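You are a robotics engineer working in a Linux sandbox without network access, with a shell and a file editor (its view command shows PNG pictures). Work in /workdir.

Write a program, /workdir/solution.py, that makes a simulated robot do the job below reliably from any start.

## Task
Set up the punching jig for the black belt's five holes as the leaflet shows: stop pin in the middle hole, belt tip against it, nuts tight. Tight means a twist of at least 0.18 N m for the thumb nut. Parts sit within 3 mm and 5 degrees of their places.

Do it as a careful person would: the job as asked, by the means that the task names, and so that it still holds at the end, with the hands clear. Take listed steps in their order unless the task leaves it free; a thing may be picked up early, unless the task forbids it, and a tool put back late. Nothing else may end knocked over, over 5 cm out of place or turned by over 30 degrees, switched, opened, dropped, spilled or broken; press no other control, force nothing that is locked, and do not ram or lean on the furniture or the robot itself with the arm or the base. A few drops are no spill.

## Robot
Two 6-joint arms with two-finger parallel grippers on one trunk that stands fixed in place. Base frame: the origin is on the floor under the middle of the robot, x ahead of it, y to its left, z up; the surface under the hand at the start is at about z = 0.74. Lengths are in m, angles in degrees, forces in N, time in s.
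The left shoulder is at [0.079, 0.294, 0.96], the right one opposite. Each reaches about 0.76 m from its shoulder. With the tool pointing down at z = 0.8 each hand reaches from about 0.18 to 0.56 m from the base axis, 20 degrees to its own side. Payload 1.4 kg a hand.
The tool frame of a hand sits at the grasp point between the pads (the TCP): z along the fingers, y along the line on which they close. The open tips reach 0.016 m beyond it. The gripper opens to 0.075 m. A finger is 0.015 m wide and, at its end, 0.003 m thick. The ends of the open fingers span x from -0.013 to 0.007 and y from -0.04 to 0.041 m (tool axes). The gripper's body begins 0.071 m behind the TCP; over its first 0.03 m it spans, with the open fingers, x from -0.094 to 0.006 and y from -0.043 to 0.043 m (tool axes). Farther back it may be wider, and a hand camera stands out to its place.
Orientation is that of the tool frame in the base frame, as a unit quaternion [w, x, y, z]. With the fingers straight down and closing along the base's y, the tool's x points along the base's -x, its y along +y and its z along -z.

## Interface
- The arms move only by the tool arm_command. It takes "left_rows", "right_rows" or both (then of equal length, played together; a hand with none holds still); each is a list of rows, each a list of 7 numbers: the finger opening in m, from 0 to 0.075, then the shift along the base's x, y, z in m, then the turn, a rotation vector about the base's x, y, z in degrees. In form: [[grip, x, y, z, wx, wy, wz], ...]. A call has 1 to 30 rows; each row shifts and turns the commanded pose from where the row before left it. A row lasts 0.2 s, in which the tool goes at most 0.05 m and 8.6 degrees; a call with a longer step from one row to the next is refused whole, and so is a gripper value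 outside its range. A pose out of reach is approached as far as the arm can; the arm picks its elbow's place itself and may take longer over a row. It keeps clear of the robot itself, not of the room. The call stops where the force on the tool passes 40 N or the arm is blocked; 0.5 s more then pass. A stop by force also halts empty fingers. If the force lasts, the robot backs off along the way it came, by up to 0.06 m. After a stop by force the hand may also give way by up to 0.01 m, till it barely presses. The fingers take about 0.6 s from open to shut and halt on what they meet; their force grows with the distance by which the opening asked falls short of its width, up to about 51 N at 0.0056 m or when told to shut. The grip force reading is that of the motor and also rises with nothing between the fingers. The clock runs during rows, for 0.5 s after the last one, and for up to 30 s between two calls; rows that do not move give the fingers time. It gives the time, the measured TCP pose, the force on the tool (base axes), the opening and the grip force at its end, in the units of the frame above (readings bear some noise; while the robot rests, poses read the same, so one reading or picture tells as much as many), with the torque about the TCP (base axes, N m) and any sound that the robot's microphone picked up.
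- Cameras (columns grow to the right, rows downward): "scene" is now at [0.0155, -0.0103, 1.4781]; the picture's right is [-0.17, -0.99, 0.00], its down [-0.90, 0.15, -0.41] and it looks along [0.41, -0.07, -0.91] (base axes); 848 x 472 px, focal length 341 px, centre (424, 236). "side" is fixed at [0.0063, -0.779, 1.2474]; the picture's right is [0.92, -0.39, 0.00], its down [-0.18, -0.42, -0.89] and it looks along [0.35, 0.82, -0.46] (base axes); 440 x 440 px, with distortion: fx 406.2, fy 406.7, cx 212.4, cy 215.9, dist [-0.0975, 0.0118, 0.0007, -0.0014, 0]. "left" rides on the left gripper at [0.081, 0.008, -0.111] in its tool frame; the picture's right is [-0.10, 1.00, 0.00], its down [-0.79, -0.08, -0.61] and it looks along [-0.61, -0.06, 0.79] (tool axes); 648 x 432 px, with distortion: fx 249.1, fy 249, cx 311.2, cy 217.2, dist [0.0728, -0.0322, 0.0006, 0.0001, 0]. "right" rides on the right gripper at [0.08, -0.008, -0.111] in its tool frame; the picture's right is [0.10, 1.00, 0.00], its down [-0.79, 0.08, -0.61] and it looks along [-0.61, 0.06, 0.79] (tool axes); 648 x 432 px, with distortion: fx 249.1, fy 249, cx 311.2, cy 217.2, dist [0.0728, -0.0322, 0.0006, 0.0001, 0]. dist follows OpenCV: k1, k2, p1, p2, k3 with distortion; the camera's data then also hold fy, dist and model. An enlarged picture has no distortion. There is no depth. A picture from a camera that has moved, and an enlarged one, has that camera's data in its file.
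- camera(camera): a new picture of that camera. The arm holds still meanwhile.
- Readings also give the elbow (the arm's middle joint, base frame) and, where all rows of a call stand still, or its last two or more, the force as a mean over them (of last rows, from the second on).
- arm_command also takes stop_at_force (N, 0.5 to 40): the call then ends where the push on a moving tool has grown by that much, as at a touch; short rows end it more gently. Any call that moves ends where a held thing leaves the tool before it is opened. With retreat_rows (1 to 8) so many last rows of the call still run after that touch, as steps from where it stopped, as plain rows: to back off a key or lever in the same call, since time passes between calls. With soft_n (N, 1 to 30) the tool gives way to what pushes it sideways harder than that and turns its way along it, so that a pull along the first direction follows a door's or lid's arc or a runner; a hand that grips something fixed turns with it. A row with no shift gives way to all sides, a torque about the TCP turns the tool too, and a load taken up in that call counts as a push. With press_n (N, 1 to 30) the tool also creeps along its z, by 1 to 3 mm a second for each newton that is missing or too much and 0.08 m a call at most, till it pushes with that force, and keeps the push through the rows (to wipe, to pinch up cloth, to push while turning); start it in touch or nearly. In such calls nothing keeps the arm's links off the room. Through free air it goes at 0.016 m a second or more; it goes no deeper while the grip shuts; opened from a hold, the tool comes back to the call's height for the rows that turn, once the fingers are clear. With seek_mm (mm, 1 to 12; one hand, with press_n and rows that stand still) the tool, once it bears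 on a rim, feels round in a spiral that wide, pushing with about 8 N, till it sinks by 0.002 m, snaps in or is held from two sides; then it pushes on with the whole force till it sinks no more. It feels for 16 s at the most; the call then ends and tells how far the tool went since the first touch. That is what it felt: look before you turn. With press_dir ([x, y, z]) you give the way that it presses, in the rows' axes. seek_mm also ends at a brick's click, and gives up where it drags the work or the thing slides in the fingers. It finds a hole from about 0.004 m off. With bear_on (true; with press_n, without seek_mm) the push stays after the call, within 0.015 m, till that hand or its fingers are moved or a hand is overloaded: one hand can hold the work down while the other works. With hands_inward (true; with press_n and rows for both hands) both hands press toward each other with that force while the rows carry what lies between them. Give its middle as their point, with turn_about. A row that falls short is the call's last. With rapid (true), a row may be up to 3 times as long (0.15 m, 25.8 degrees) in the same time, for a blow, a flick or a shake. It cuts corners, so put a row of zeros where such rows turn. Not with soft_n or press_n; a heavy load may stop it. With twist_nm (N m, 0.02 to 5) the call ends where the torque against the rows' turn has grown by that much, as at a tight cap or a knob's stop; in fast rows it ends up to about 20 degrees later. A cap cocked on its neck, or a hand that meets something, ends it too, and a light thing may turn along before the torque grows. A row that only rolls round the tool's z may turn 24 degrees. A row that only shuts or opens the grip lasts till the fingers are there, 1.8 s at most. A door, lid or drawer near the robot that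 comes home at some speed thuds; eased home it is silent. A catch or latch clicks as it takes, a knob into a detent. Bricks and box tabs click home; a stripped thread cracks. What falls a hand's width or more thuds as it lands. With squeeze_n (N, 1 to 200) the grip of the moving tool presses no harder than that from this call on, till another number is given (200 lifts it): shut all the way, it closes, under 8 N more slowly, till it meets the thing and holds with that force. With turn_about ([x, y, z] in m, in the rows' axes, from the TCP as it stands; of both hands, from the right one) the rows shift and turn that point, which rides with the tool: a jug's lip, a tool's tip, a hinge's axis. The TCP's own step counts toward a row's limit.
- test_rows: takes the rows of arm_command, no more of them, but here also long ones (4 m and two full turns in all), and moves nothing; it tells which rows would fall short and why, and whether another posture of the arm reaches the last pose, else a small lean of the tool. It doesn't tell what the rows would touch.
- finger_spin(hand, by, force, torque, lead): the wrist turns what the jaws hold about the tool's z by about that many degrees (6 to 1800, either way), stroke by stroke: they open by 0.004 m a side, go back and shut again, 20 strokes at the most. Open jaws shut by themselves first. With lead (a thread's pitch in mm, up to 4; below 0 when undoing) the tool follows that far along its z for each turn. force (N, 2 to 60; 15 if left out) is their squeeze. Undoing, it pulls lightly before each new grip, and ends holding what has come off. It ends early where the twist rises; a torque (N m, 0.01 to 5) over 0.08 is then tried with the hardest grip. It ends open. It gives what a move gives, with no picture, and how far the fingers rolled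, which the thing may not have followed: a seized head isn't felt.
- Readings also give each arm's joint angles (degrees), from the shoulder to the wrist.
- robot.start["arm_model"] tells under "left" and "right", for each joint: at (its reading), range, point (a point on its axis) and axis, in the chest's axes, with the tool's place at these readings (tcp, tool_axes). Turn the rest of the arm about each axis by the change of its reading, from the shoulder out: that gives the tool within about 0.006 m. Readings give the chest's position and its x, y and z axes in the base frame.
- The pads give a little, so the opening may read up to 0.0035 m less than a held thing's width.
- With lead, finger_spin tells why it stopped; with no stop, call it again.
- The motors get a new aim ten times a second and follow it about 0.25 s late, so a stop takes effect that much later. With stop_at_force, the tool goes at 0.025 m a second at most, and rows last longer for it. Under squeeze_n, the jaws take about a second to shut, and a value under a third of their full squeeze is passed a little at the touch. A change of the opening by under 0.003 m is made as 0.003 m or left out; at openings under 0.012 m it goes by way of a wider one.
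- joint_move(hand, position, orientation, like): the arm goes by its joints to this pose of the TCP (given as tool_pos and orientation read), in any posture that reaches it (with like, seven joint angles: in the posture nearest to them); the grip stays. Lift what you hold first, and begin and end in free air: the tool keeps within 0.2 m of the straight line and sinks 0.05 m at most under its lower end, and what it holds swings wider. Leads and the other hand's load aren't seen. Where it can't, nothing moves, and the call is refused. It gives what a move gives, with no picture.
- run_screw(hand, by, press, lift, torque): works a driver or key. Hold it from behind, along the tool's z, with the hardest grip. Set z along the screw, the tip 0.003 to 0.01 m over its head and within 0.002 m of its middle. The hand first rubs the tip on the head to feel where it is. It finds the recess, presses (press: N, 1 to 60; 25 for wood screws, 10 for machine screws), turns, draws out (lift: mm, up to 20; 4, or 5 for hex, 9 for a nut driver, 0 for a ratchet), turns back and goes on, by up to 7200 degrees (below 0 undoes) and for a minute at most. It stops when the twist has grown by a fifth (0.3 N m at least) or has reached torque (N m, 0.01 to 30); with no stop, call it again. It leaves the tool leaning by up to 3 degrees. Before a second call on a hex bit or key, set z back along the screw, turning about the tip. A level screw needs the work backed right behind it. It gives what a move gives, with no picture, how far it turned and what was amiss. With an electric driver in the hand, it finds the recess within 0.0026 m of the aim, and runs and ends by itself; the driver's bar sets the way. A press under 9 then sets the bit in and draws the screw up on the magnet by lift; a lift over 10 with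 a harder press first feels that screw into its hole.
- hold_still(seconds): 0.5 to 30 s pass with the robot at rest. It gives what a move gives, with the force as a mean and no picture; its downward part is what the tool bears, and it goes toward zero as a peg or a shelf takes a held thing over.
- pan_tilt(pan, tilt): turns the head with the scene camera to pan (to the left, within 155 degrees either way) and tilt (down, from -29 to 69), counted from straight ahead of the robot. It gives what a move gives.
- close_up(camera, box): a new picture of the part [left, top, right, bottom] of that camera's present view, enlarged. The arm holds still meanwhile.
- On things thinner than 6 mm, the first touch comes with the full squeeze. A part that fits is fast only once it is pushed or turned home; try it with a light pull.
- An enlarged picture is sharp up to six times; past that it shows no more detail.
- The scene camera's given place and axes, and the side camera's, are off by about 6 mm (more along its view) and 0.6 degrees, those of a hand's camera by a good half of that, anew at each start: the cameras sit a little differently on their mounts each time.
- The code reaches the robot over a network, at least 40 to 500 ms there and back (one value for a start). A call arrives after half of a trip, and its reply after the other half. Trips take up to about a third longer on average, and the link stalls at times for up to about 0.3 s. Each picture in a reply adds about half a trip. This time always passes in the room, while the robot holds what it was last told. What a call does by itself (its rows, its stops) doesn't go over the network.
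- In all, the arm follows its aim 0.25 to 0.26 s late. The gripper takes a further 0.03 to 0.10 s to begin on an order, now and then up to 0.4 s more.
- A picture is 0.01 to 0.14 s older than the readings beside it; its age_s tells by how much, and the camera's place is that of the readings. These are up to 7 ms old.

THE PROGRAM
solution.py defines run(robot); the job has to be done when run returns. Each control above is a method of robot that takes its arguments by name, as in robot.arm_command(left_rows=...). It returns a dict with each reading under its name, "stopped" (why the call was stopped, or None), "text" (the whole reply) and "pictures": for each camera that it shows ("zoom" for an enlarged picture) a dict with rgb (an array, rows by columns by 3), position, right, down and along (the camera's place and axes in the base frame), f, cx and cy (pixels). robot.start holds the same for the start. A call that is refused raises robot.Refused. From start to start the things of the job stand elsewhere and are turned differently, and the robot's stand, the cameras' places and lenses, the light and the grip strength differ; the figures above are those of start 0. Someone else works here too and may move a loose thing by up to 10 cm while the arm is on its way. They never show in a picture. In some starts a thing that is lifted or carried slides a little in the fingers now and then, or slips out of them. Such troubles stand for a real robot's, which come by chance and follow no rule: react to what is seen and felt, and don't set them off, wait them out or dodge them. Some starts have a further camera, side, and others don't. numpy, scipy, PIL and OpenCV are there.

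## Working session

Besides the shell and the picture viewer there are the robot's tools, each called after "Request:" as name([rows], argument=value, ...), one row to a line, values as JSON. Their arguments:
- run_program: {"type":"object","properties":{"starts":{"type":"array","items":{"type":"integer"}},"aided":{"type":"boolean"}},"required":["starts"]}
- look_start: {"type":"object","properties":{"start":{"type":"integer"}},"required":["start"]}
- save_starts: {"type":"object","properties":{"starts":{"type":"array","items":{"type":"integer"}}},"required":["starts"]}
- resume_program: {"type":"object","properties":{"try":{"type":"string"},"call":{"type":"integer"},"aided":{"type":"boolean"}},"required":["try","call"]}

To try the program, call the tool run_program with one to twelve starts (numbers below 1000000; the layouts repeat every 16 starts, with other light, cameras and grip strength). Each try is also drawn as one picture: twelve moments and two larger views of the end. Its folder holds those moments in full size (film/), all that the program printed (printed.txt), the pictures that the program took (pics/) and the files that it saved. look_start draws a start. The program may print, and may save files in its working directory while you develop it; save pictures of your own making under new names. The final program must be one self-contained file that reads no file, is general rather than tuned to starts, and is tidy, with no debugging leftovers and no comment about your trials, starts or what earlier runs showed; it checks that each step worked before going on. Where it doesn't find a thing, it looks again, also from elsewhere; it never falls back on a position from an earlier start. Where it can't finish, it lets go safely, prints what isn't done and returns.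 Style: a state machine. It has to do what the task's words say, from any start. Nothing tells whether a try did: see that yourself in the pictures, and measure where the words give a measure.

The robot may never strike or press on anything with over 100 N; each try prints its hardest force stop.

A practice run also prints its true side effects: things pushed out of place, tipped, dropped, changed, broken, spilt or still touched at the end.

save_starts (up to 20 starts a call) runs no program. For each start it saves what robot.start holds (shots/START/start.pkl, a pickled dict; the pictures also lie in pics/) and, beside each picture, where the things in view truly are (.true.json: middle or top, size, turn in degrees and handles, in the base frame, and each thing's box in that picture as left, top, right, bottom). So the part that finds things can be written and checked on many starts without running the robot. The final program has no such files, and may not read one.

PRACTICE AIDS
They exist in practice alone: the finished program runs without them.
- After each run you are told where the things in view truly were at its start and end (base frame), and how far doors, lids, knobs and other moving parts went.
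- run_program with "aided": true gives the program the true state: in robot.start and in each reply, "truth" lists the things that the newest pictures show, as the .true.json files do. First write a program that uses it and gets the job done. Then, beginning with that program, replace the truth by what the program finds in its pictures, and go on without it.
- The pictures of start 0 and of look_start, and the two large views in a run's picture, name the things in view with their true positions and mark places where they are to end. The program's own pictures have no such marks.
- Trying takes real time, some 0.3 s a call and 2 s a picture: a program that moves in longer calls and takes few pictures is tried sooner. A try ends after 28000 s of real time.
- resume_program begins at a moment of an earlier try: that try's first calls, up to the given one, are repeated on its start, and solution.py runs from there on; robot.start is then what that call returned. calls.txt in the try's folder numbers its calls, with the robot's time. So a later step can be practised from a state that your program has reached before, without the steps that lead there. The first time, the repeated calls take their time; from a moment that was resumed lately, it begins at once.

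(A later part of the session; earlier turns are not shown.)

```bash
cd /workdir && wc -l src/*.py exp/*.py tools/*.py && cat src/a_geom.py src/b_parts.py
```

```text
  227 src/a_geom.py
  147 src/b_parts.py
  297 src/c_vision.py
   82 src/d_kin.py
  200 src/e_arm.py
  189 src/f_bench.py
  151 src/g_plan.py
  181 src/h_job.py
   37 exp/base.py
   43 exp/base2.py
   19 exp/base3.py
   34 exp/cal.py
   49 exp/debug.py
   36 exp/geo.py
   10 exp/plate.py
    8 exp/survey.py
   21 exp/t1.py
   73 tools/dev.py
   12 tools/mont.py
 1816 total
import copy
import itertools
from collections import namedtuple

import cv2
import numpy as np
from scipy.spatial import ConvexHull
from scipy.spatial.transform import Rotation

MM = 0.001
DEG = np.pi / 180
TABLE = 0.74
UP = np.array([0.0, 0.0, 1.0])

norm = np.linalg.norm
inv = np.linalg.inv


# ---------------------------------------------------------------- poses

def pose(p=(0, 0, 0), rot=None):
    T = np.eye(4)
    T[:3, 3] = p
    if rot is not None:
        T[:3, :3] = rot
    return T


def shift(x=0.0, y=0.0, z=0.0):
    return pose((x, y, z))


def raised(T, height):
    return shift(z=height) @ T


def rotation(vector):
    return cv2.Rodrigues(np.asarray(vector, float))[0]


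def rotation_vector(rot):
    return Rotation.from_matrix(rot).as_rotvec()


def turn(axis, degrees):
    return pose(rot=rotation(np.eye(3)["xyz".index(axis)] * degrees * DEG))


def nudge(step):
    """The pose of a small step given as (shift, rotation vector)."""
    return pose(step[:3], rotation(step[3:]))


def step_of(T):
    return np.r_[T[:3, 3], rotation_vector(T[:3, :3])]


def carry_step(T):
    """The matrix that takes a step in the frame T to the frame in which T is given."""
    A = np.zeros((6, 6))
    A[:3, :3] = A[3:, 3:] = T[:3, :3]
    A[:3, 3:] = np.cross(T[:3, 3], T[:3, :3], axisb=0, axisc=0)
    return A


def apply(T, points):
    return np.asarray(points) @ T[:3, :3].T + T[:3, 3]


def unit(v):
    return v / np.maximum(norm(v, axis=-1, keepdims=True), 1e-12)


def heading(T):
    return np.arctan2(T[1, 0], T[0, 0]) / DEG


def gap(A, B):
    """Distance in m and angle in degrees between two poses."""
    return norm(A[:3, 3] - B[:3, 3]), norm(rotation_vector(A[:3, :3].T @ B[:3, :3])) / DEG


def blend(A, B, share):
    rot = rotation(share * rotation_vector(B[:3, :3] @ A[:3, :3].T)) @ A[:3, :3]
    return pose(A[:3, 3] + share * (B[:3, 3] - A[:3, 3]), rot)


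def frame_along(z, p=(0, 0, 0)):
    """The frame at p whose z is the given direction, turned no more than that needs."""
    z = unit(np.asarray(z, float))
    axis = np.cross(UP, z)
    axis = unit(axis) if norm(axis) > 1e-9 else np.array([1.0, 0, 0])
    return pose(p, rotation(axis * np.arccos(np.clip(z[2], -1, 1))))


def spread(mm, degrees):
    """A pose covariance from its standard deviations."""
    return np.diag(np.r_[np.ones(3) * mm * MM, np.ones(3) * degrees * DEG] ** 2)


# ---------------------------------------------------------------- shapes (sizes in mm)

class Solid:
    """A convex piece of one material, with the straight edges that a camera may see."""

    at = np.eye(4)
    flat = False  # a mere mark on another piece's face
    sunk = 0.0  # how far behind that face it still shows

    def __init__(self, corners, material, lines=()):
        self.corners = np.asarray(corners, float) * MM
        self.material = material
        self.lines = [(np.array(a) * MM, np.array(b) * MM) for a, b in lines]
        planes = ConvexHull(self.corners).equations
        self.planes = planes[np.unique(planes.round(6) + 0.0, axis=0, return_index=True)[1]]
        self.middle = (self.corners.min(0) + self.corners.max(0)) / 2
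        self.radius = norm(self.corners - self.middle, axis=1).max()

    def edges(self, eye, spacing):
        """Points along the edges, and the edges' directions there."""
        return sample_lines(self.lines, spacing)

    def moved(self, T):
        other = copy.copy(self)
        other.corners, other.middle = apply(T, self.corners), apply(T, self.middle)
        other.lines = [apply(T, line) for line in self.lines]
        other.planes, other.at = self.planes @ inv(T), T @ self.at
        return other

    def skin(self, spacing):
        """Points all over the surface."""
        found = []
        for a, b, c in self.corners[ConvexHull(self.corners).simplices]:
            u, v = (np.linspace(0, 1, int(max(lengths) / spacing) + 2)
                    for lengths in ((norm(b - a), norm(c - a)), (norm(c - b),)))
            found.append((a + u[:, None, None] * (b - a + v[:, None] * (c - b))).reshape(-1, 3))
        found = np.vstack(found)
        return np.vstack([self.corners, found[np.unique((found / spacing).round(), axis=0, return_index=True)[1]]])


class Round(Solid):
    """A cylinder or cone frustum round the z of the frame `at`."""

    def __init__(self, x, y, z0, z1, d0, d1, material, at=np.eye(4)):
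        self.at = at @ shift(x * MM, y * MM)
        self.rims = [(z0 * MM, d0 * MM / 2), (z1 * MM, d1 * MM / 2)]
        corners = np.vstack([self.rim(z, r, 16)[0] for z, r in self.rims])
        super().__init__(corners / MM, material)

    def rim(self, z, r, count):
        a = np.arange(count) * 2 * np.pi / count
        points = np.c_[r * np.cos(a), r * np.sin(a), np.full(count, z)]
        return apply(self.at, points), np.c_[-np.sin(a), np.cos(a), 0 * a] @ self.at[:3, :3].T

    def edges(self, eye, spacing):
        rims = self.rims[1:] if self.flat else self.rims
        found = [self.rim(z, r, max(10, int(2 * np.pi * r / spacing))) for z, r in rims]
        (z0, r0), (z1, r1) = self.rims
        e = apply(inv(self.at), eye)
        reach = (r0 + (r1 - r0) * (e[2] - z0) / (z1 - z0)) / max(np.hypot(e[0], e[1]), 1e-9)
        if not self.flat and abs(reach) < 1:
            angles = np.arctan2(e[1], e[0]) + np.arccos(reach) * np.array([-1, 1])
            found.append(sample_lines(
                [apply(self.at, [[r * np.cos(a), r * np.sin(a), z] for z, r in self.rims]) for a in angles], spacing))
        return np.vstack([f[0] for f in found]), np.vstack([f[1] for f in found])


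def sample_lines(lines, spacing):
    points, directions = [np.zeros((0, 3))], [np.zeros((0, 3))]
    for a, b in lines:
        count = int(norm(b - a) / spacing)
        points.append(a + (b - a) * ((np.arange(count) + 0.5) / max(count, 1))[:, None])
        directions.append(np.tile(unit(b - a), (count, 1)))
    return np.vstack(points), np.vstack(directions)


def prism(outline, z0, z1, material):
    low, high = ([(x, y, z) for x, y in outline] for z in (z0, z1))
    lines = [(ring[i - 1], ring[i]) for ring in (low, high) for i in range(len(ring))] + list(zip(low, high))
    return Solid(low + high, material, lines)


def box(x0, x1, y0, y1, z0, z1, material):
    return prism([(x0, y0), (x1, y0), (x1, y1), (x0, y1)], z0, z1, material)


def mark(x, y, z, diameter, material, at=np.eye(4), depth=0.0):
    """A round spot on a face, or that far under it."""
    spot = Round(x, y, z - depth - 0.1, z - depth + 0.05, diameter, diameter, material, at)
    spot.flat, spot.sunk = True, 1.8 * depth * MM
    return spot


def bore(x, y, z, mouth, diameter, at=np.eye(4), materials=("bevel", "hole")):
    """The look of a chamfered hole."""
    return [mark(x, y, z, mouth, materials[0], at), mark(x, y, z, diameter, materials[1], at, (mouth - diameter) / 2)]


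def lathe(x, y, profile, material, at=np.eye(4)):
    """A turned piece from its (height, diameter) profile."""
    return [Round(x, y, z0, z1, d0, d1, material, at)
            for (z0, d0), (z1, d1) in zip(profile, profile[1:]) if z1 > z0]


def cast(eye, rays, bodies):
    """Distance, material and normal of what each ray meets first; the table lies behind all."""
    depth = np.where(rays[:, 2] < -1e-6, (TABLE - 0.03 - eye[2]) / np.minimum(rays[:, 2], -1e-6), 9.0)
    depth = np.maximum(depth, 0.5)
    material = np.full(len(rays), "wood", object)
    normal = np.tile(UP, (len(rays), 1))
    for solids, T in bodies:
        origin, local = apply(inv(T), eye), rays @ T[:3, :3]
        for solid in solids:
            to = solid.middle - origin
            near = np.flatnonzero((local @ to) ** 2 > to @ to - solid.radius ** 2)
            if not len(near):
                continue
            slope = local[near] @ solid.planes[:, :3].T
            slope[np.abs(slope) < 1e-9] = 1e-9
            t = -(solid.planes[:, :3] @ origin + solid.planes[:, 3]) / slope
            entries = np.where(slope < 0, t, -np.inf)
            entry = entries.max(1)
            hit = (entry < np.where(slope > 0, t, np.inf).min(1)) & (entry > 0) & (entry - solid.sunk < depth[near])
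            index = near[hit]
            depth[index], material[index] = entry[hit] - solid.sunk, solid.material
            normal[index] = solid.planes[entries[hit].argmax(1), :3] @ T[:3, :3].T
    return depth, material, normal


# ---------------------------------------------------------------- the jig and its parts (sizes in mm)
# The jig's x runs along the channel from the stop to the belt's coil; its origin lies on the table
# under the pad's middle. Each part's frame is its middle, with the jig's axes when it is in place.

PLATE_TOP, BED_TOP, BLOCK_TOP, STUD_TOP = 8.0, 18.2, 22.2, 59.4
STUDS = ((-60.0, 31.0), (60.0, -31.0))
STOP_X = -114.0
HOLE_PITCH, RACK_PITCH = 22.0, 36.0
SIGNS = (-1, 1)


def jig_solids():
    solids = [box(-144.7, 159.6, -49.8, 49.8, 0, PLATE_TOP, "green"),
              box(-145.1, -66.3, -13.2, 13.2, PLATE_TOP, BED_TOP, "steel"),
              box(66.3, 84.9, -13.2, 13.2, PLATE_TOP, BED_TOP, "steel"),
              box(84.9, 154.8, -22, 22, PLATE_TOP, BED_TOP, "steel")]
    for a, b in itertools.product(SIGNS, SIGNS):
        solids.append(box(30.1 * a, 84.9 * a, 14 * b, 45.8 * b, PLATE_TOP, BLOCK_TOP, "green"))
        solids.append(mark(7 + 139 * a, 37 * b, PLATE_TOP + 0.7, 7.8, "steel"))
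    for x, y in STUDS:
        solids += lathe(x, y, [(BLOCK_TOP, 7.6), (STUD_TOP - 1.4, 7.6), (STUD_TOP, 6)], "steel")
    for k in (-1, 0, 1):
        solids += bore(STOP_X + 16 * k, 0, BED_TOP, 9.8, 8.2)
    return solids


def guide_solids():
    solids = [box(-75, 75, -12, 12, -14, 14, "steel")]
    for x, y in STUDS:
        s = np.sign(x)
        solids += [box(46 * s, 75 * s, -12 * s, -44 * s, -14, 14, "steel"), *bore(x, y, 14, 11, 9)]
    for k in range(-2, 3):
        solids += bore(HOLE_PITCH * k, 0, 14, 12.6, 10.8)
    return solids


def belt_solids():
    half = [(-126, 2.3), (-117.6, 8.2), (-104.6, 12.5), (97.5, 12.5)]
    coil = shift(97.5 * MM, 0, 0.3 * MM) @ turn("x", 90)
    return [prism(half + [(x, -y) for x, y in half[::-1]], -30, -26.6, "black"),
            Round(0, 0, -12.5, 12.5, 58.7, 58.7, "black", coil)]


def nut_solids():
    solids = lathe(0, 0, [(-7, 25.6), (7, 25.6)], "brass")
    for face in (np.eye(4), turn("x", 180)):
        solids.append(mark(0, 0, 7, 10.5, "brass bore", face))
    return solids


def pin_solids():
    return (lathe(0, 0, [(-14, 6), (-13, 7.6), (-6, 7.6)], "steel")
            + lathe(0, 0, [(-6, 16), (12, 16), (14, 12)], "red"))


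def punch_solids():
    return (lathe(0, 0, [(-36, 5), (-28, 10), (34.7, 10)], "rod") + lathe(0, 0, [(34.7, 10), (36, 7.7)], "steel")
            + [mark(0, 0, 36, 3.7, "hole")])


class Kind:
    """What is known of a sort of thing before it is seen.

    rests: how it may lie on the table, the steadiest first. turns: the turns about its z that leave it the same.
    width: its size between the fingers, which close along its y. pinches: (x, z) of the places
    to take it by, the best first. entry: how far it goes down from the first touch to its seat.
    """

    def __init__(self, name, solids, colour, rests, turns=(0,), width=0, pinches=(), entry=0, squeeze=200):
        self.name, self.solids, self.colour, self.rests = name, solids, colour, rests
        self.turns = [turn("z", angle) for angle in turns]
        self.round = len(self.turns) > 2
        self.width, self.entry, self.squeeze = width * MM, entry * MM, squeeze
        self.pinches = [np.array([x, 0, z]) * MM for x, z in pinches]
        self.skin = np.vstack([solid.skin(4 * MM) for solid in solids if not solid.flat])


def upright(height):
    return shift(z=height * MM)


def lying(height):
    return upright(height) @ turn("y", 90)


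HALF_TURNS, ALL_TURNS = (0, 180), range(0, 360, 15)
JIG = Kind("jig", jig_solids(), "green", [upright(0)])
RACK = Kind("rack", [box(-98, 98, -19, 19, 0, 36, "walnut")], "walnut", [upright(0)], HALF_TURNS)
HOLDER = Kind("holder", [box(-26, 26, -18, 18, 0, 15, "walnut")], "walnut", [upright(0)], HALF_TURNS)
PAD = Kind("pad", [box(-65, 65, -12.5, 12.5, -4.6, 4.6, "blue")], "blue", [upright(5)], HALF_TURNS,
           25, [(x, z) for z in (2.5, 4, 5.5) for x in (0, -8, 8)], 10)
PIN = Kind("stop pin", pin_solids(), "red", [lying(8), upright(14), upright(14) @ turn("y", 180)], ALL_TURNS,
           16, [(0, 3), (0, 6), (-2.5, 4), (2.5, 4), (-2.5, 8), (2.5, 8)], 8)
BELT = Kind("belt", belt_solids(), "black", [upright(30)], (0,), 25, [(97.5, 10), (97.5, 18)], 4, 35)
GUIDE = Kind("guide", guide_solids(), "steel", [upright(14)], HALF_TURNS, 24, [(0, -3), (0, 3)], 37.5)
NUT = Kind("thumb nut", nut_solids(), "brass", [upright(7)], ALL_TURNS, 26, [(0, 0.5), (0, 2), (0, 3.5)], 10)
PUNCH = Kind("punch", punch_solids(), "rod", [lying(5)], ALL_TURNS, 10,
             [(0, 20), (0, 24), (0, 28), (-5, 24), (5, 24)], 29)
BAR = Kind("striking bar", [box(-56, 56, -11, 11, -9, 9, "black")], "black", [upright(9)], HALF_TURNS,
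           22, [(0, 0), (0, 3), (0, 5)], 0)


# ---------------------------------------------------------------- the hand (sizes in mm, tool frame)

FULL_OPENING = 0.075
FINGER_FRONT = 6.1
# z, x of the back edge, thickness
FINGER_SECTIONS = ((16, -6.4, 2.74), (-11.35, -26.8, 7.68), (-45, -40.4, 21.8))
PINCH = np.array([-1.0, 0.0, 11.0]) * MM  # the middle of the pads' ends


def finger_solids(opening, material="hand", sections=FINGER_SECTIONS):
    solids, inner = [], opening / MM / 2 + 0.13
    for s in SIGNS:
        rings = [[(FINGER_FRONT, s * inner, z), (FINGER_FRONT, s * (inner + thick), z),
                  (back, s * (inner + thick), z), (back, s * inner, z)] for z, back, thick in sections]
        for a, b in zip(rings, rings[1:]):
            tip = [(a[0], a[1]), (a[0], a[3])] if a is rings[0] else []
            solids.append(Solid(a + b, material, [(a[1], b[1]), (a[3], b[3])] + tip))
    return solids


def hand_solids(opening):
    return finger_solids(opening) + [box(-97, 6, -45, 45, -90, -58, "hand")]


def hand_skins():
    """Points on the right finger, shut, and on the rest of the hand with some room round it."""
    fingers = finger_solids(0, sections=((16, -7, 3), (-11.35, -28, 8), (-27, -45, 14), (-39, -61, 20),
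                                         (-46, -77, 23), (-50, -99, 26), (-64, -99, 26)))
    finger = np.vstack([solid.skin((2.5 if k == 0 else 7) * MM) for k, solid in enumerate(fingers[6:])])
    body = [box(-101, 9, -47, 47, -92, -58, "hand"), box(-15, 75, -16, 16, -135, -108, "hand"),
            box(60, 108, -28, 28, -142, -98, "hand"), box(-90, 2, -46, 46, -260, -92, "hand")]
    return finger, np.vstack([solid.skin(spacing * MM) for solid, spacing in zip(body, (8, 12, 10, 22))])


FINGER_SKIN, BODY_SKIN = hand_skins()


def hand_skin(opening):
    finger = FINGER_SKIN + (0, opening / 2, 0)
    return np.vstack([finger, finger * (1, -1, 1), BODY_SKIN])


TRUNK = [box(-100, 166, -440, 440, 820, 880, "hand")]  # the slab that the arms stand on, in the base frame
```

```bash
cd /workdir && cat src/c_vision.py src/d_kin.py
```

```text
# ---------------------------------------------------------------- seeing

# Colours are compared as logarithms (brightness, red-green, yellow-blue), so that the step across
# an edge doesn't depend on the exposure or the colour cast.
TO_TONE = np.array([[1 / 3, 1 / 3, 1 / 3], [1, -1, 0], [0.5, 0.5, -1]], np.float32)

# material: its tone against the table's, and how much its brightness varies with the light
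TONES = {
    "wood": (0.0, 0.0, 0.0, 0.15),
    "green": (-0.65, -0.50, -0.50, 0.25),
    "steel": (0.1, -0.10, -0.30, 0.45),
    "bevel": (-0.5, -0.10, -0.30, 0.45),
    "finger": (-1.2, -0.10, -0.35, 0.4),
    "rod": (-0.4, -0.03, -0.18, 0.45),
    "brass bore": (-1.0, 0.15, 0.5, 0.45),
    "hole": (-1.3, -0.15, -0.35, 0.5),
    "blue": (-0.15, -0.62, -0.88, 0.25),
    "red": (-0.7, 1.0, 0.38, 0.3),
    "brass": (-0.3, 0.13, 0.66, 0.3),
    "black": (-0.9, -0.11, -0.34, 0.4),
    "walnut": (-0.7, 0.22, 0.17, 0.3),
    "hand": (-1.2, -0.10, -0.35, 0.4),
}
SHADE = 0.35

Fit = namedtuple("Fit", "pose cov quality count")
Edges = namedtuple("Edges", "view points directions step slack typed")


class View:
    """A picture and its camera, whose pose may be given in place of the one that came with it."""

    def __init__(self, picture, camera=None):
        self.rgb = np.asarray(picture["rgb"])
        self.size = np.array(self.rgb.shape[1::-1])
        self.f = np.array([picture["f"], picture.get("fy", picture["f"])], float)
        self.centre = np.array([picture["cx"], picture["cy"]], float) - 0.5
        self.dist = np.asarray(picture.get("dist", np.zeros(5)), float)
        self.camera = camera_pose(picture) if camera is None else camera
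        self.tone = np.log(self.rgb.astype(np.float32) + 10) @ TO_TONE.T

    @property
    def eye(self):
        return self.camera[:3, 3]

    def project(self, points):
        local = (np.asarray(points) - self.eye) @ self.camera[:3, :3]
        xy = np.clip(local[..., :2] / np.maximum(local[..., 2:], 1e-3), -1.6, 1.6)
        k1, k2, p1, p2, _ = self.dist
        x, y, r2 = xy[..., 0], xy[..., 1], np.minimum((xy ** 2).sum(-1), 2.6)
        gain = 1 + k1 * r2 + k2 * r2 ** 2
        bent = np.stack([x * gain + 2 * p1 * x * y + p2 * (r2 + 2 * x * x),
                         y * gain + 2 * p2 * x * y + p1 * (r2 + 2 * y * y)], -1)
        return bent * self.f + self.centre

    def inside(self, uv, margin=0):
        return np.all((uv >= margin) & (uv <= self.size - 1 - margin), axis=-1)

    def pixel(self, point):
        """The size in m of one pixel at that point."""
        return max((point - self.eye) @ self.camera[:3, 2], 0.03) / self.f[0]


def camera_pose(picture):
    axes = np.column_stack([picture["right"], picture["down"], picture["along"]])
    return pose(picture["position"], Rotation.from_matrix(axes).as_matrix())


def lookup(image, uv):
    flat = uv.reshape(-1, uv.shape[-2], 2).astype(np.float32)
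    return cv2.remap(image, flat, None, cv2.INTER_LINEAR, borderMode=cv2.BORDER_REPLICATE).reshape(*uv.shape[:-1], -1)


def visible_edges(view, solids, T, others, most=2400):
    """Edge points of a body that the view should show, each with the change of tone across it."""
    eye = apply(inv(T), view.eye)
    found = [np.zeros((0, 7))]
    for solid in solids:
        middle = apply(T, solid.middle)
        pixel = view.pixel(middle)
        if view.inside(view.project(middle), -1.5 * solid.radius / pixel):
            points, directions = solid.edges(eye, max(3 * pixel, min(8 * pixel, solid.radius / 8)))
            found.append(np.c_[points, directions, np.full(len(points), solid.sunk)])
    found = np.vstack(found)
    found = found[view.inside(view.project(apply(T, found[:, :3])), 6)]
    found = found[np.linspace(0, len(found) - 1, min(len(found), most)).astype(int)]
    points, directions = found[:, :3], found[:, 3:6]

    rays = apply(T, points) - view.eye
    distance, rays = norm(rays, axis=1) - found[:, 6], unit(rays)
    across = np.cross(rays, directions @ T[:3, :3].T)
    side = unit(across) * 2.0 / view.f[0]
    bodies = [(solids, T)] + list(others)
    depth = cast(view.eye, rays, bodies)[0]
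    keep = np.flatnonzero((depth > distance - 0.4 * MM) & (norm(across, axis=1) > 0.3))
    (d0, m0, n0), (d1, m1, n1) = (cast(view.eye, unit(rays[keep] + s * side[keep]), bodies) for s in (-1, 1))
    typed = m0 != m1
    real = (typed | ((n0 * n1).sum(1) < 0.8)) & (m0 != "hand") & (m1 != "hand")
    real &= np.minimum(d0, d1) > distance[keep] - 3 * MM - 8 * distance[keep] / view.f[0]
    t0, t1 = (np.array([TONES[name] for name in m]).reshape(-1, 4) for m in (m0, m1))
    step = t1[:, :3] - t0[:, :3]
    step[:, 0] += SHADE * (n1[:, 2] - n0[:, 2])
    slack = np.hypot(t0[:, 3], t1[:, 3])
    return Edges(view, points[keep][real], directions[keep][real], step[real], slack[real], typed[real])


def edge_normals(edges, T):
    """Where the edge points fall in the picture, and the unit normals of the edges there."""
    world = apply(T, edges.points)
    uv = edges.view.project(world)
    along = unit(edges.view.project(world + 0.1 * MM * edges.directions @ T[:3, :3].T) - uv)
    return uv, np.c_[-along[:, 1], along[:, 0]]


def edge_match(edges, step):
    """0 to 1: how well measured steps of tone (edge, trial, 3) agree with the expected ones."""
    expected = edges.step[:, None, :]
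    colour = norm(edges.step[:, 1:], axis=1)[:, None]
    off = step - 0.8 * expected
    misfit = (off[..., 0] / (edges.slack[:, None] + 0.3 * np.abs(expected[..., 0]))) ** 2
    misfit += (off[..., 1:] ** 2).sum(-1) / (0.12 + 0.35 * colour) ** 2
    strength = (step ** 2).sum(-1)
    return strength / (strength + 0.12 ** 2) * np.exp(-0.5 * misfit)


def best_shift(edges, T, reach):
    """The shift in the picture, up to reach pixels, under which the edges match best, and that match."""
    pick = np.linspace(0, len(edges.points) - 1, min(len(edges.points), 250)).astype(int)
    edges = Edges(edges.view, *(a[pick] for a in edges[1:]))
    uv, normal = edge_normals(edges, T)
    stride = max(1.5, reach / 14)
    tone = cv2.GaussianBlur(edges.view.tone, (0, 0), 0.5 * stride)
    ticks = np.arange(-reach, reach + 1e-6, stride)
    shifts = np.array([s for s in itertools.product(ticks, ticks) if norm(s) <= reach])
    at, half = uv[:, None] + shifts, max(2.0, 1.1 * stride) * normal[:, None]
    match = edge_match(edges, lookup(tone, at + half) - lookup(tone, at - half)) * edges.view.inside(at)
    score = np.average(match, axis=0, weights=0.3 + edges.typed) * (1 - 0.1 * (norm(shifts, axis=1) / reach) ** 2)
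    return shifts[score.argmax()], score.max(), stride


def edge_offsets(edges, T, reach):
    """For each edge point: how far along its normal the matching edge lies, and how well it matches."""
    uv, normal = edge_normals(edges, T)
    ticks = np.arange(-int(reach) - 4, int(reach) + 5)
    line = uv[:, None] + ticks[:, None] * normal[:, None]
    along = np.c_[normal[:, 1], -normal[:, 0]][:, None]
    profile = sum(lookup(edges.view.tone, line + k * along) for k in (-1.5, 0, 1.5)) / 3
    slope = norm(profile[:, 4:-2] - profile[:, 2:-4], axis=-1)
    before, here, after = slope[:, :-2], slope[:, 1:-1], slope[:, 2:]
    match = edge_match(edges, (profile[:, 7:-1] + profile[:, 6:-2] - profile[:, 2:-6] - profile[:, 1:-7]) / 2)
    match = match * ((here >= before) & (here > after) & edges.view.inside(line[:, 4:-4], 2))
    ticks = ticks[4:-4]
    rank = match * np.sqrt(here / (here.max(1, keepdims=True) + 1e-6)) * np.exp(-0.5 * (ticks / (0.8 * reach)) ** 2)
    row, best = np.arange(len(uv)), rank.argmax(1)
    a, b, c = before[row, best], here[row, best], after[row, best]
    fraction = np.clip(0.5 * (a - c) / np.minimum(a - 2 * b + c, -1e-6), -0.5, 0.5)
    return ticks[best] + fraction, match[row, best]


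def edge_jacobian(edges, T):
    """Pixels that each edge point moves along its normal for a step of the body."""
    uv, normal = edge_normals(edges, T)
    moved = [edges.view.project(apply(T @ nudge(1e-5 * e), edges.points)) for e in np.eye(6)]
    return np.stack([((m - uv) * normal).sum(1) for m in moved], 1) / 1e-5


def fit(views, solids, T0, cov, others=()):
    """Fit a body's edges to the views, from the pose T0 with that covariance (in the body's frame)."""
    def gather(T):
        found = (visible_edges(view, solids, T, others) for view in views)
        return [edges for edges in found if len(edges.points) > 8]

    T, sets = T0, gather(T0)
    if not sets:
        return Fit(T0, cov, 0.0, 0)
    main = max(sets, key=lambda edges: len(edges.points))
    middle = main.points.mean(0)
    J = np.stack([main.view.project(apply(T0 @ nudge(1e-5 * e), middle)) - main.view.project(apply(T0, middle))
                  for e in np.eye(6)], 1) / 1e-5
    reach = 2.5 * np.sqrt(np.linalg.eigvalsh(J @ cov @ J.T).max())
    remaining = cov
    if reach > 6:
        offset, _, stride = best_shift(main, T0, min(reach, 120))
        gain = cov @ J.T @ inv(J @ cov @ J.T + np.eye(2) * stride ** 2 / 4)
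        T, remaining = T0 @ nudge(gain @ offset), cov - gain @ J @ cov
        sets = gather(T)
    doubt = max([np.sqrt(np.einsum("ij,jk,ik->i", j, remaining, j)).mean()
                 for j in (edge_jacobian(edges, T) for edges in sets)], default=0)
    reaches = [r for r in (20, 14, 10, 7, 5) if r < 4 * doubt + 4] + [4, 3, 3]
    prior = inv(cov + 1e-12 * np.eye(6))
    information = prior
    for k, reach in enumerate(reaches):
        if k in (2, len(reaches) - 2):
            sets = gather(T)
        if not sets:
            return Fit(T0, cov, 0.0, 0)
        offset, match = np.hstack([edge_offsets(edges, T, reach) for edges in sets])
        J = np.vstack([edge_jacobian(edges, T) for edges in sets])
        typed = np.hstack([edges.typed for edges in sets])
        strength = match * (0.4 + 0.6 * typed) * min(1, 12 / np.sqrt(len(J)))
        drift, step = step_of(inv(T0) @ T), np.zeros(6)
        for scale in (0.6 * reach, 0.4 * reach, 0.3 * reach, 0.25 * reach):
            weight = strength / (1 + ((offset - J @ step) / scale) ** 2) ** 2 / max(1, reach / 4) ** 2
            information = prior + J.T @ (J * weight[:, None])
            step = np.linalg.solve(information, J.T @ (weight * offset) - prior @ drift)
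        T = T @ nudge(step)
    agrees = np.minimum(match / 0.35, 1) * np.exp(-0.5 * ((offset - J @ step) / 1.5) ** 2)
    return Fit(T, inv(information), np.average(agrees, weights=0.2 + typed), len(J))


# ---------------------------------------------------------------- searching

def table_tone(view):
    spots = np.array([(x, y, TABLE) for x in np.arange(0.25, 0.66, 0.01) for y in np.arange(-0.6, 0.6, 0.01)])
    uv = view.project(spots)
    uv = uv[view.inside(uv)]
    tones = lookup(view.tone, uv[None])[0] if len(uv) > 30 else view.tone.reshape(-1, 3)
    return np.median(tones[tones[:, 2] >= np.percentile(tones[:, 2], 35)], axis=0)


def likeness(view, material):
    """For each pixel, from 0 to 1: that it shows the material and not the table."""
    tone = cv2.GaussianBlur(view.tone, (0, 0), 0.8) - table_tone(view)

    def chance(name):
        *mean, slack = TONES[name]
        off = (tone - np.float32(mean)) / np.float32([slack + 0.1, *[0.08 + 0.2 * norm(mean[1:])] * 2])
        return np.exp(-0.5 * (off ** 2).sum(-1))

    own = chance(material)
    return own / (own + chance("wood") + 0.05)


def silhouette(view, solids, T, corner, size):
    """The mask of a body in the part of the picture that begins at the corner."""
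    mask = np.zeros(size[::-1], np.uint8)
    for solid in solids:
        uv = (view.project(apply(T, solid.corners)) - corner) * 8
        cv2.fillConvexPoly(mask, cv2.convexHull(uv.astype(np.int32)), 1, shift=3)
    return mask


def on_table(view, uv, height):
    """The point of the table over which that pixel's ray passes at that height."""
    ray = view.camera[:3, :3] @ np.r_[(uv - view.centre) / view.f, 1]
    return view.eye + ray * (TABLE + height - view.eye[2]) / min(ray[2], -0.05) - UP * height


def match_outline(view, like, solids, T, patch):
    """Slide the body's outline over a patch of the likeness; the best score and the pose there."""
    uv = view.project(apply(T, np.vstack([solid.corners for solid in solids])))
    rim = max(2, int(4 * MM / view.pixel(T[:3, 3])))
    corner = np.floor(uv.min(0)).astype(int) - rim
    size = np.ceil(uv.max(0)).astype(int) + rim + 1 - corner
    inner = silhouette(view, solids, T, corner, size)
    ring = cv2.dilate(inner, np.ones((2 * rim + 1,) * 2, np.uint8)) - inner
    template = (inner / max(inner.sum(), 1) - ring / max(ring.sum(), 1)).astype(np.float32)
    (left, top), extent = patch[:2] - size // 2, patch[2:] + size
    area = cv2.warpAffine(like, np.float32([[1, 0, -left], [0, 1, -top]]), tuple(int(v) for v in extent))
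    _, score, _, place = cv2.minMaxLoc(cv2.matchTemplate(area, template, cv2.TM_CCORR))
    middle = view.project(T[:3, 3]) + (left, top) + place - corner
    return score, pose(on_table(view, middle, T[2, 3] - TABLE) + UP * (T[2, 3] - TABLE), T[:3, :3])


def search(view, kind, known):
    """Rough poses, with scores, at which the view may show a thing of that kind; known bodies are left out."""
    like = likeness(view, kind.colour)
    for solids, T in known:
        like *= 1 - silhouette(view, solids, T, np.zeros(2), view.size)
    solids = [solid for solid in kind.solids if solid.material == kind.colour]
    blobs = cv2.morphologyEx((like > 0.5).astype(np.uint8), cv2.MORPH_CLOSE, np.ones((3, 3), np.uint8))
    _, _, patches, middles = cv2.connectedComponentsWithStats(blobs)
    found = []
    for patch, uv in zip(patches[1:], middles[1:]):
        if patch[4] < 20:
            continue
        for rest in kind.rests:
            spot = on_table(view, uv, rest[2, 3])
            if not (0.1 < spot[0] < 0.8 and abs(spot[1]) < 0.75):
                continue
            if not 0.15 < patch[4] / max(silhouette(view, solids, pose(spot) @ rest, np.zeros(2), view.size).sum(), 1) < 6:
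                continue
            yaws = (np.arange(0, 360, 15) if abs(rest[2, 2]) < 0.5 else [0]) if kind.round \
                else np.arange(0, 360 / len(kind.turns), 5)
            tried = [match_outline(view, like, solids, pose(spot) @ turn("z", yaw) @ rest, patch[:4]) for yaw in yaws]
            scores = np.array([score for score, _ in tried])
            peaks = (scores >= np.roll(scores, 1)) & (scores >= np.roll(scores, -1)) & (scores > 0.8 * scores.max())
            found += [tried[k] for k in np.flatnonzero(peaks) if scores[k] > 0.2]
    return sorted(found, key=lambda guess: -guess[0])


def world_spread(T, mm, degrees):
    """The covariance, in the body's frame, of doubts given along the base's axes."""
    A = carry_step(pose(rot=T[:3, :3].T))
    return A @ spread(np.asarray(mm), np.asarray(degrees)) @ A.T


# ---------------------------------------------------------------- the arms' geometry

SHOULDER_Z = 0.96
SHOULDER_OUT = 0.02
UPPER_ARM = 0.264
FOREARM = np.array([0.245, 0.0, 0.06])
WRIST_DROP = 0.074
WRIST_TO_TCP = np.array([-0.044, 0.0, -0.1663])
DOWN = np.diag([-1.0, 1.0, -1.0, 1.0])
# swing, shoulder, elbow, wrist pitch, wrist lean, roll
JOINT_LOW = np.array([-110.0, -40.0, 20.0, -86.0, -86.0, -117.0])
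JOINT_HIGH = np.array([110.0, 116.0, 160.0, 87.0, 86.0, 117.0])
JOINT_AXES = (2, 1, 1, 1, 0, 2)


def arm_base(side):
    return np.array([0.06, 0.3 if side == "left" else -0.3, SHOULDER_Z])


def arm_frames(side, q):
    """The frame after each joint, and the tool's."""
    links = (arm_base(side), (SHOULDER_OUT, 0, 0), (0, 0, UPPER_ARM), FOREARM, (0, 0, -WRIST_DROP), (0, 0, 0))
    frames, T = [], np.eye(4)
    for link, axis, angle in zip(links, JOINT_AXES, q - np.array([0, 0, 90, 90, 0, 0])):
        T = T @ pose(link, rotation(np.eye(3)[axis] * angle * DEG))
        frames.append(T)
    return frames + [T @ pose(WRIST_TO_TCP) @ DOWN]


def joints_for(side, T):
    """The joint angles for a tool pose; beyond reach, the elbow's angle lies under its range."""
    rot = T[:3, :3] @ DOWN[:3, :3]
    wrist = T[:3, 3] - rot @ WRIST_TO_TCP - arm_base(side)
    swing = np.arctan2(wrist[1], wrist[0])
    rot = rotation((0, 0, -swing)) @ rot
    pitch = np.arctan2(rot[0, 2], rot[2, 2])
    lean, roll = -np.arcsin(np.clip(rot[1, 2], -1, 1)), np.arctan2(rot[1, 0], rot[1, 1])
    out = np.hypot(wrist[0], wrist[1]) - SHOULDER_OUT + WRIST_DROP * np.sin(pitch)
    up = wrist[2] + WRIST_DROP * np.cos(pitch)
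    fore = norm(FOREARM)
    cosine = (out ** 2 + up ** 2 - UPPER_ARM ** 2 - fore ** 2) / (2 * UPPER_ARM * fore)
    bend = np.arccos(np.clip(cosine, -1, 1))
    shoulder = np.arctan2(out, up) - np.arctan2(fore * np.sin(bend), UPPER_ARM + fore * np.cos(bend))
    elbow = bend + np.arctan2(FOREARM[2], FOREARM[0]) - 2 * max(cosine - 1, 0)
    return np.array([swing, shoulder, elbow, np.pi + pitch - shoulder - elbow, lean, roll]) / DEG


def joint_margin(side, T):
    """Degrees that the nearest joint keeps from the end of its range."""
    q = joints_for(side, T)
    return min((q - JOINT_LOW).min(), (JOINT_HIGH - q).min())


def sweep(side, A, B, count):
    """Tool poses from A to B round the arm's base, with the wrist turning within its range."""
    def coordinates(T):
        q, p = joints_for(side, T), T[:3, 3] - arm_base(side)
        return np.array([np.arctan2(p[1], p[0]) / DEG, np.hypot(p[0], p[1]), T[2, 3],
                         q[0], q[1] + q[2] + q[3] - 180, q[4], q[5]])

    poses = []
    for bearing, out, z, swing, pitch, lean, roll in np.linspace(coordinates(A), coordinates(B), count + 1)[1:]:
        p = arm_base(side) + out * np.array([np.cos(bearing * DEG), np.sin(bearing * DEG), 0])
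        poses.append(shift(p[0], p[1], z) @ turn("z", swing) @ turn("y", pitch) @ turn("x", lean)
                     @ turn("z", roll) @ DOWN)
    return poses


def within_reach(side, T, margin=2):
    """The pose, or the one near it that the joints allow."""
    q = joints_for(side, T)
    return arm_frames(side, np.clip(q, JOINT_LOW + margin, JOINT_HIGH - margin))[-1]


def levers(side, q):
    """The lever in m by which the hand's weight turns each joint."""
    frames = arm_frames(side, q)
    weight = apply(frames[-1], (-0.044, 0, -0.11))
    arms = [(weight - T[:3, 3], T[:3, axis]) for T, axis in zip(frames, JOINT_AXES)]
    return np.array([r[0] * a[1] - r[1] * a[0] for r, a in arms])
```

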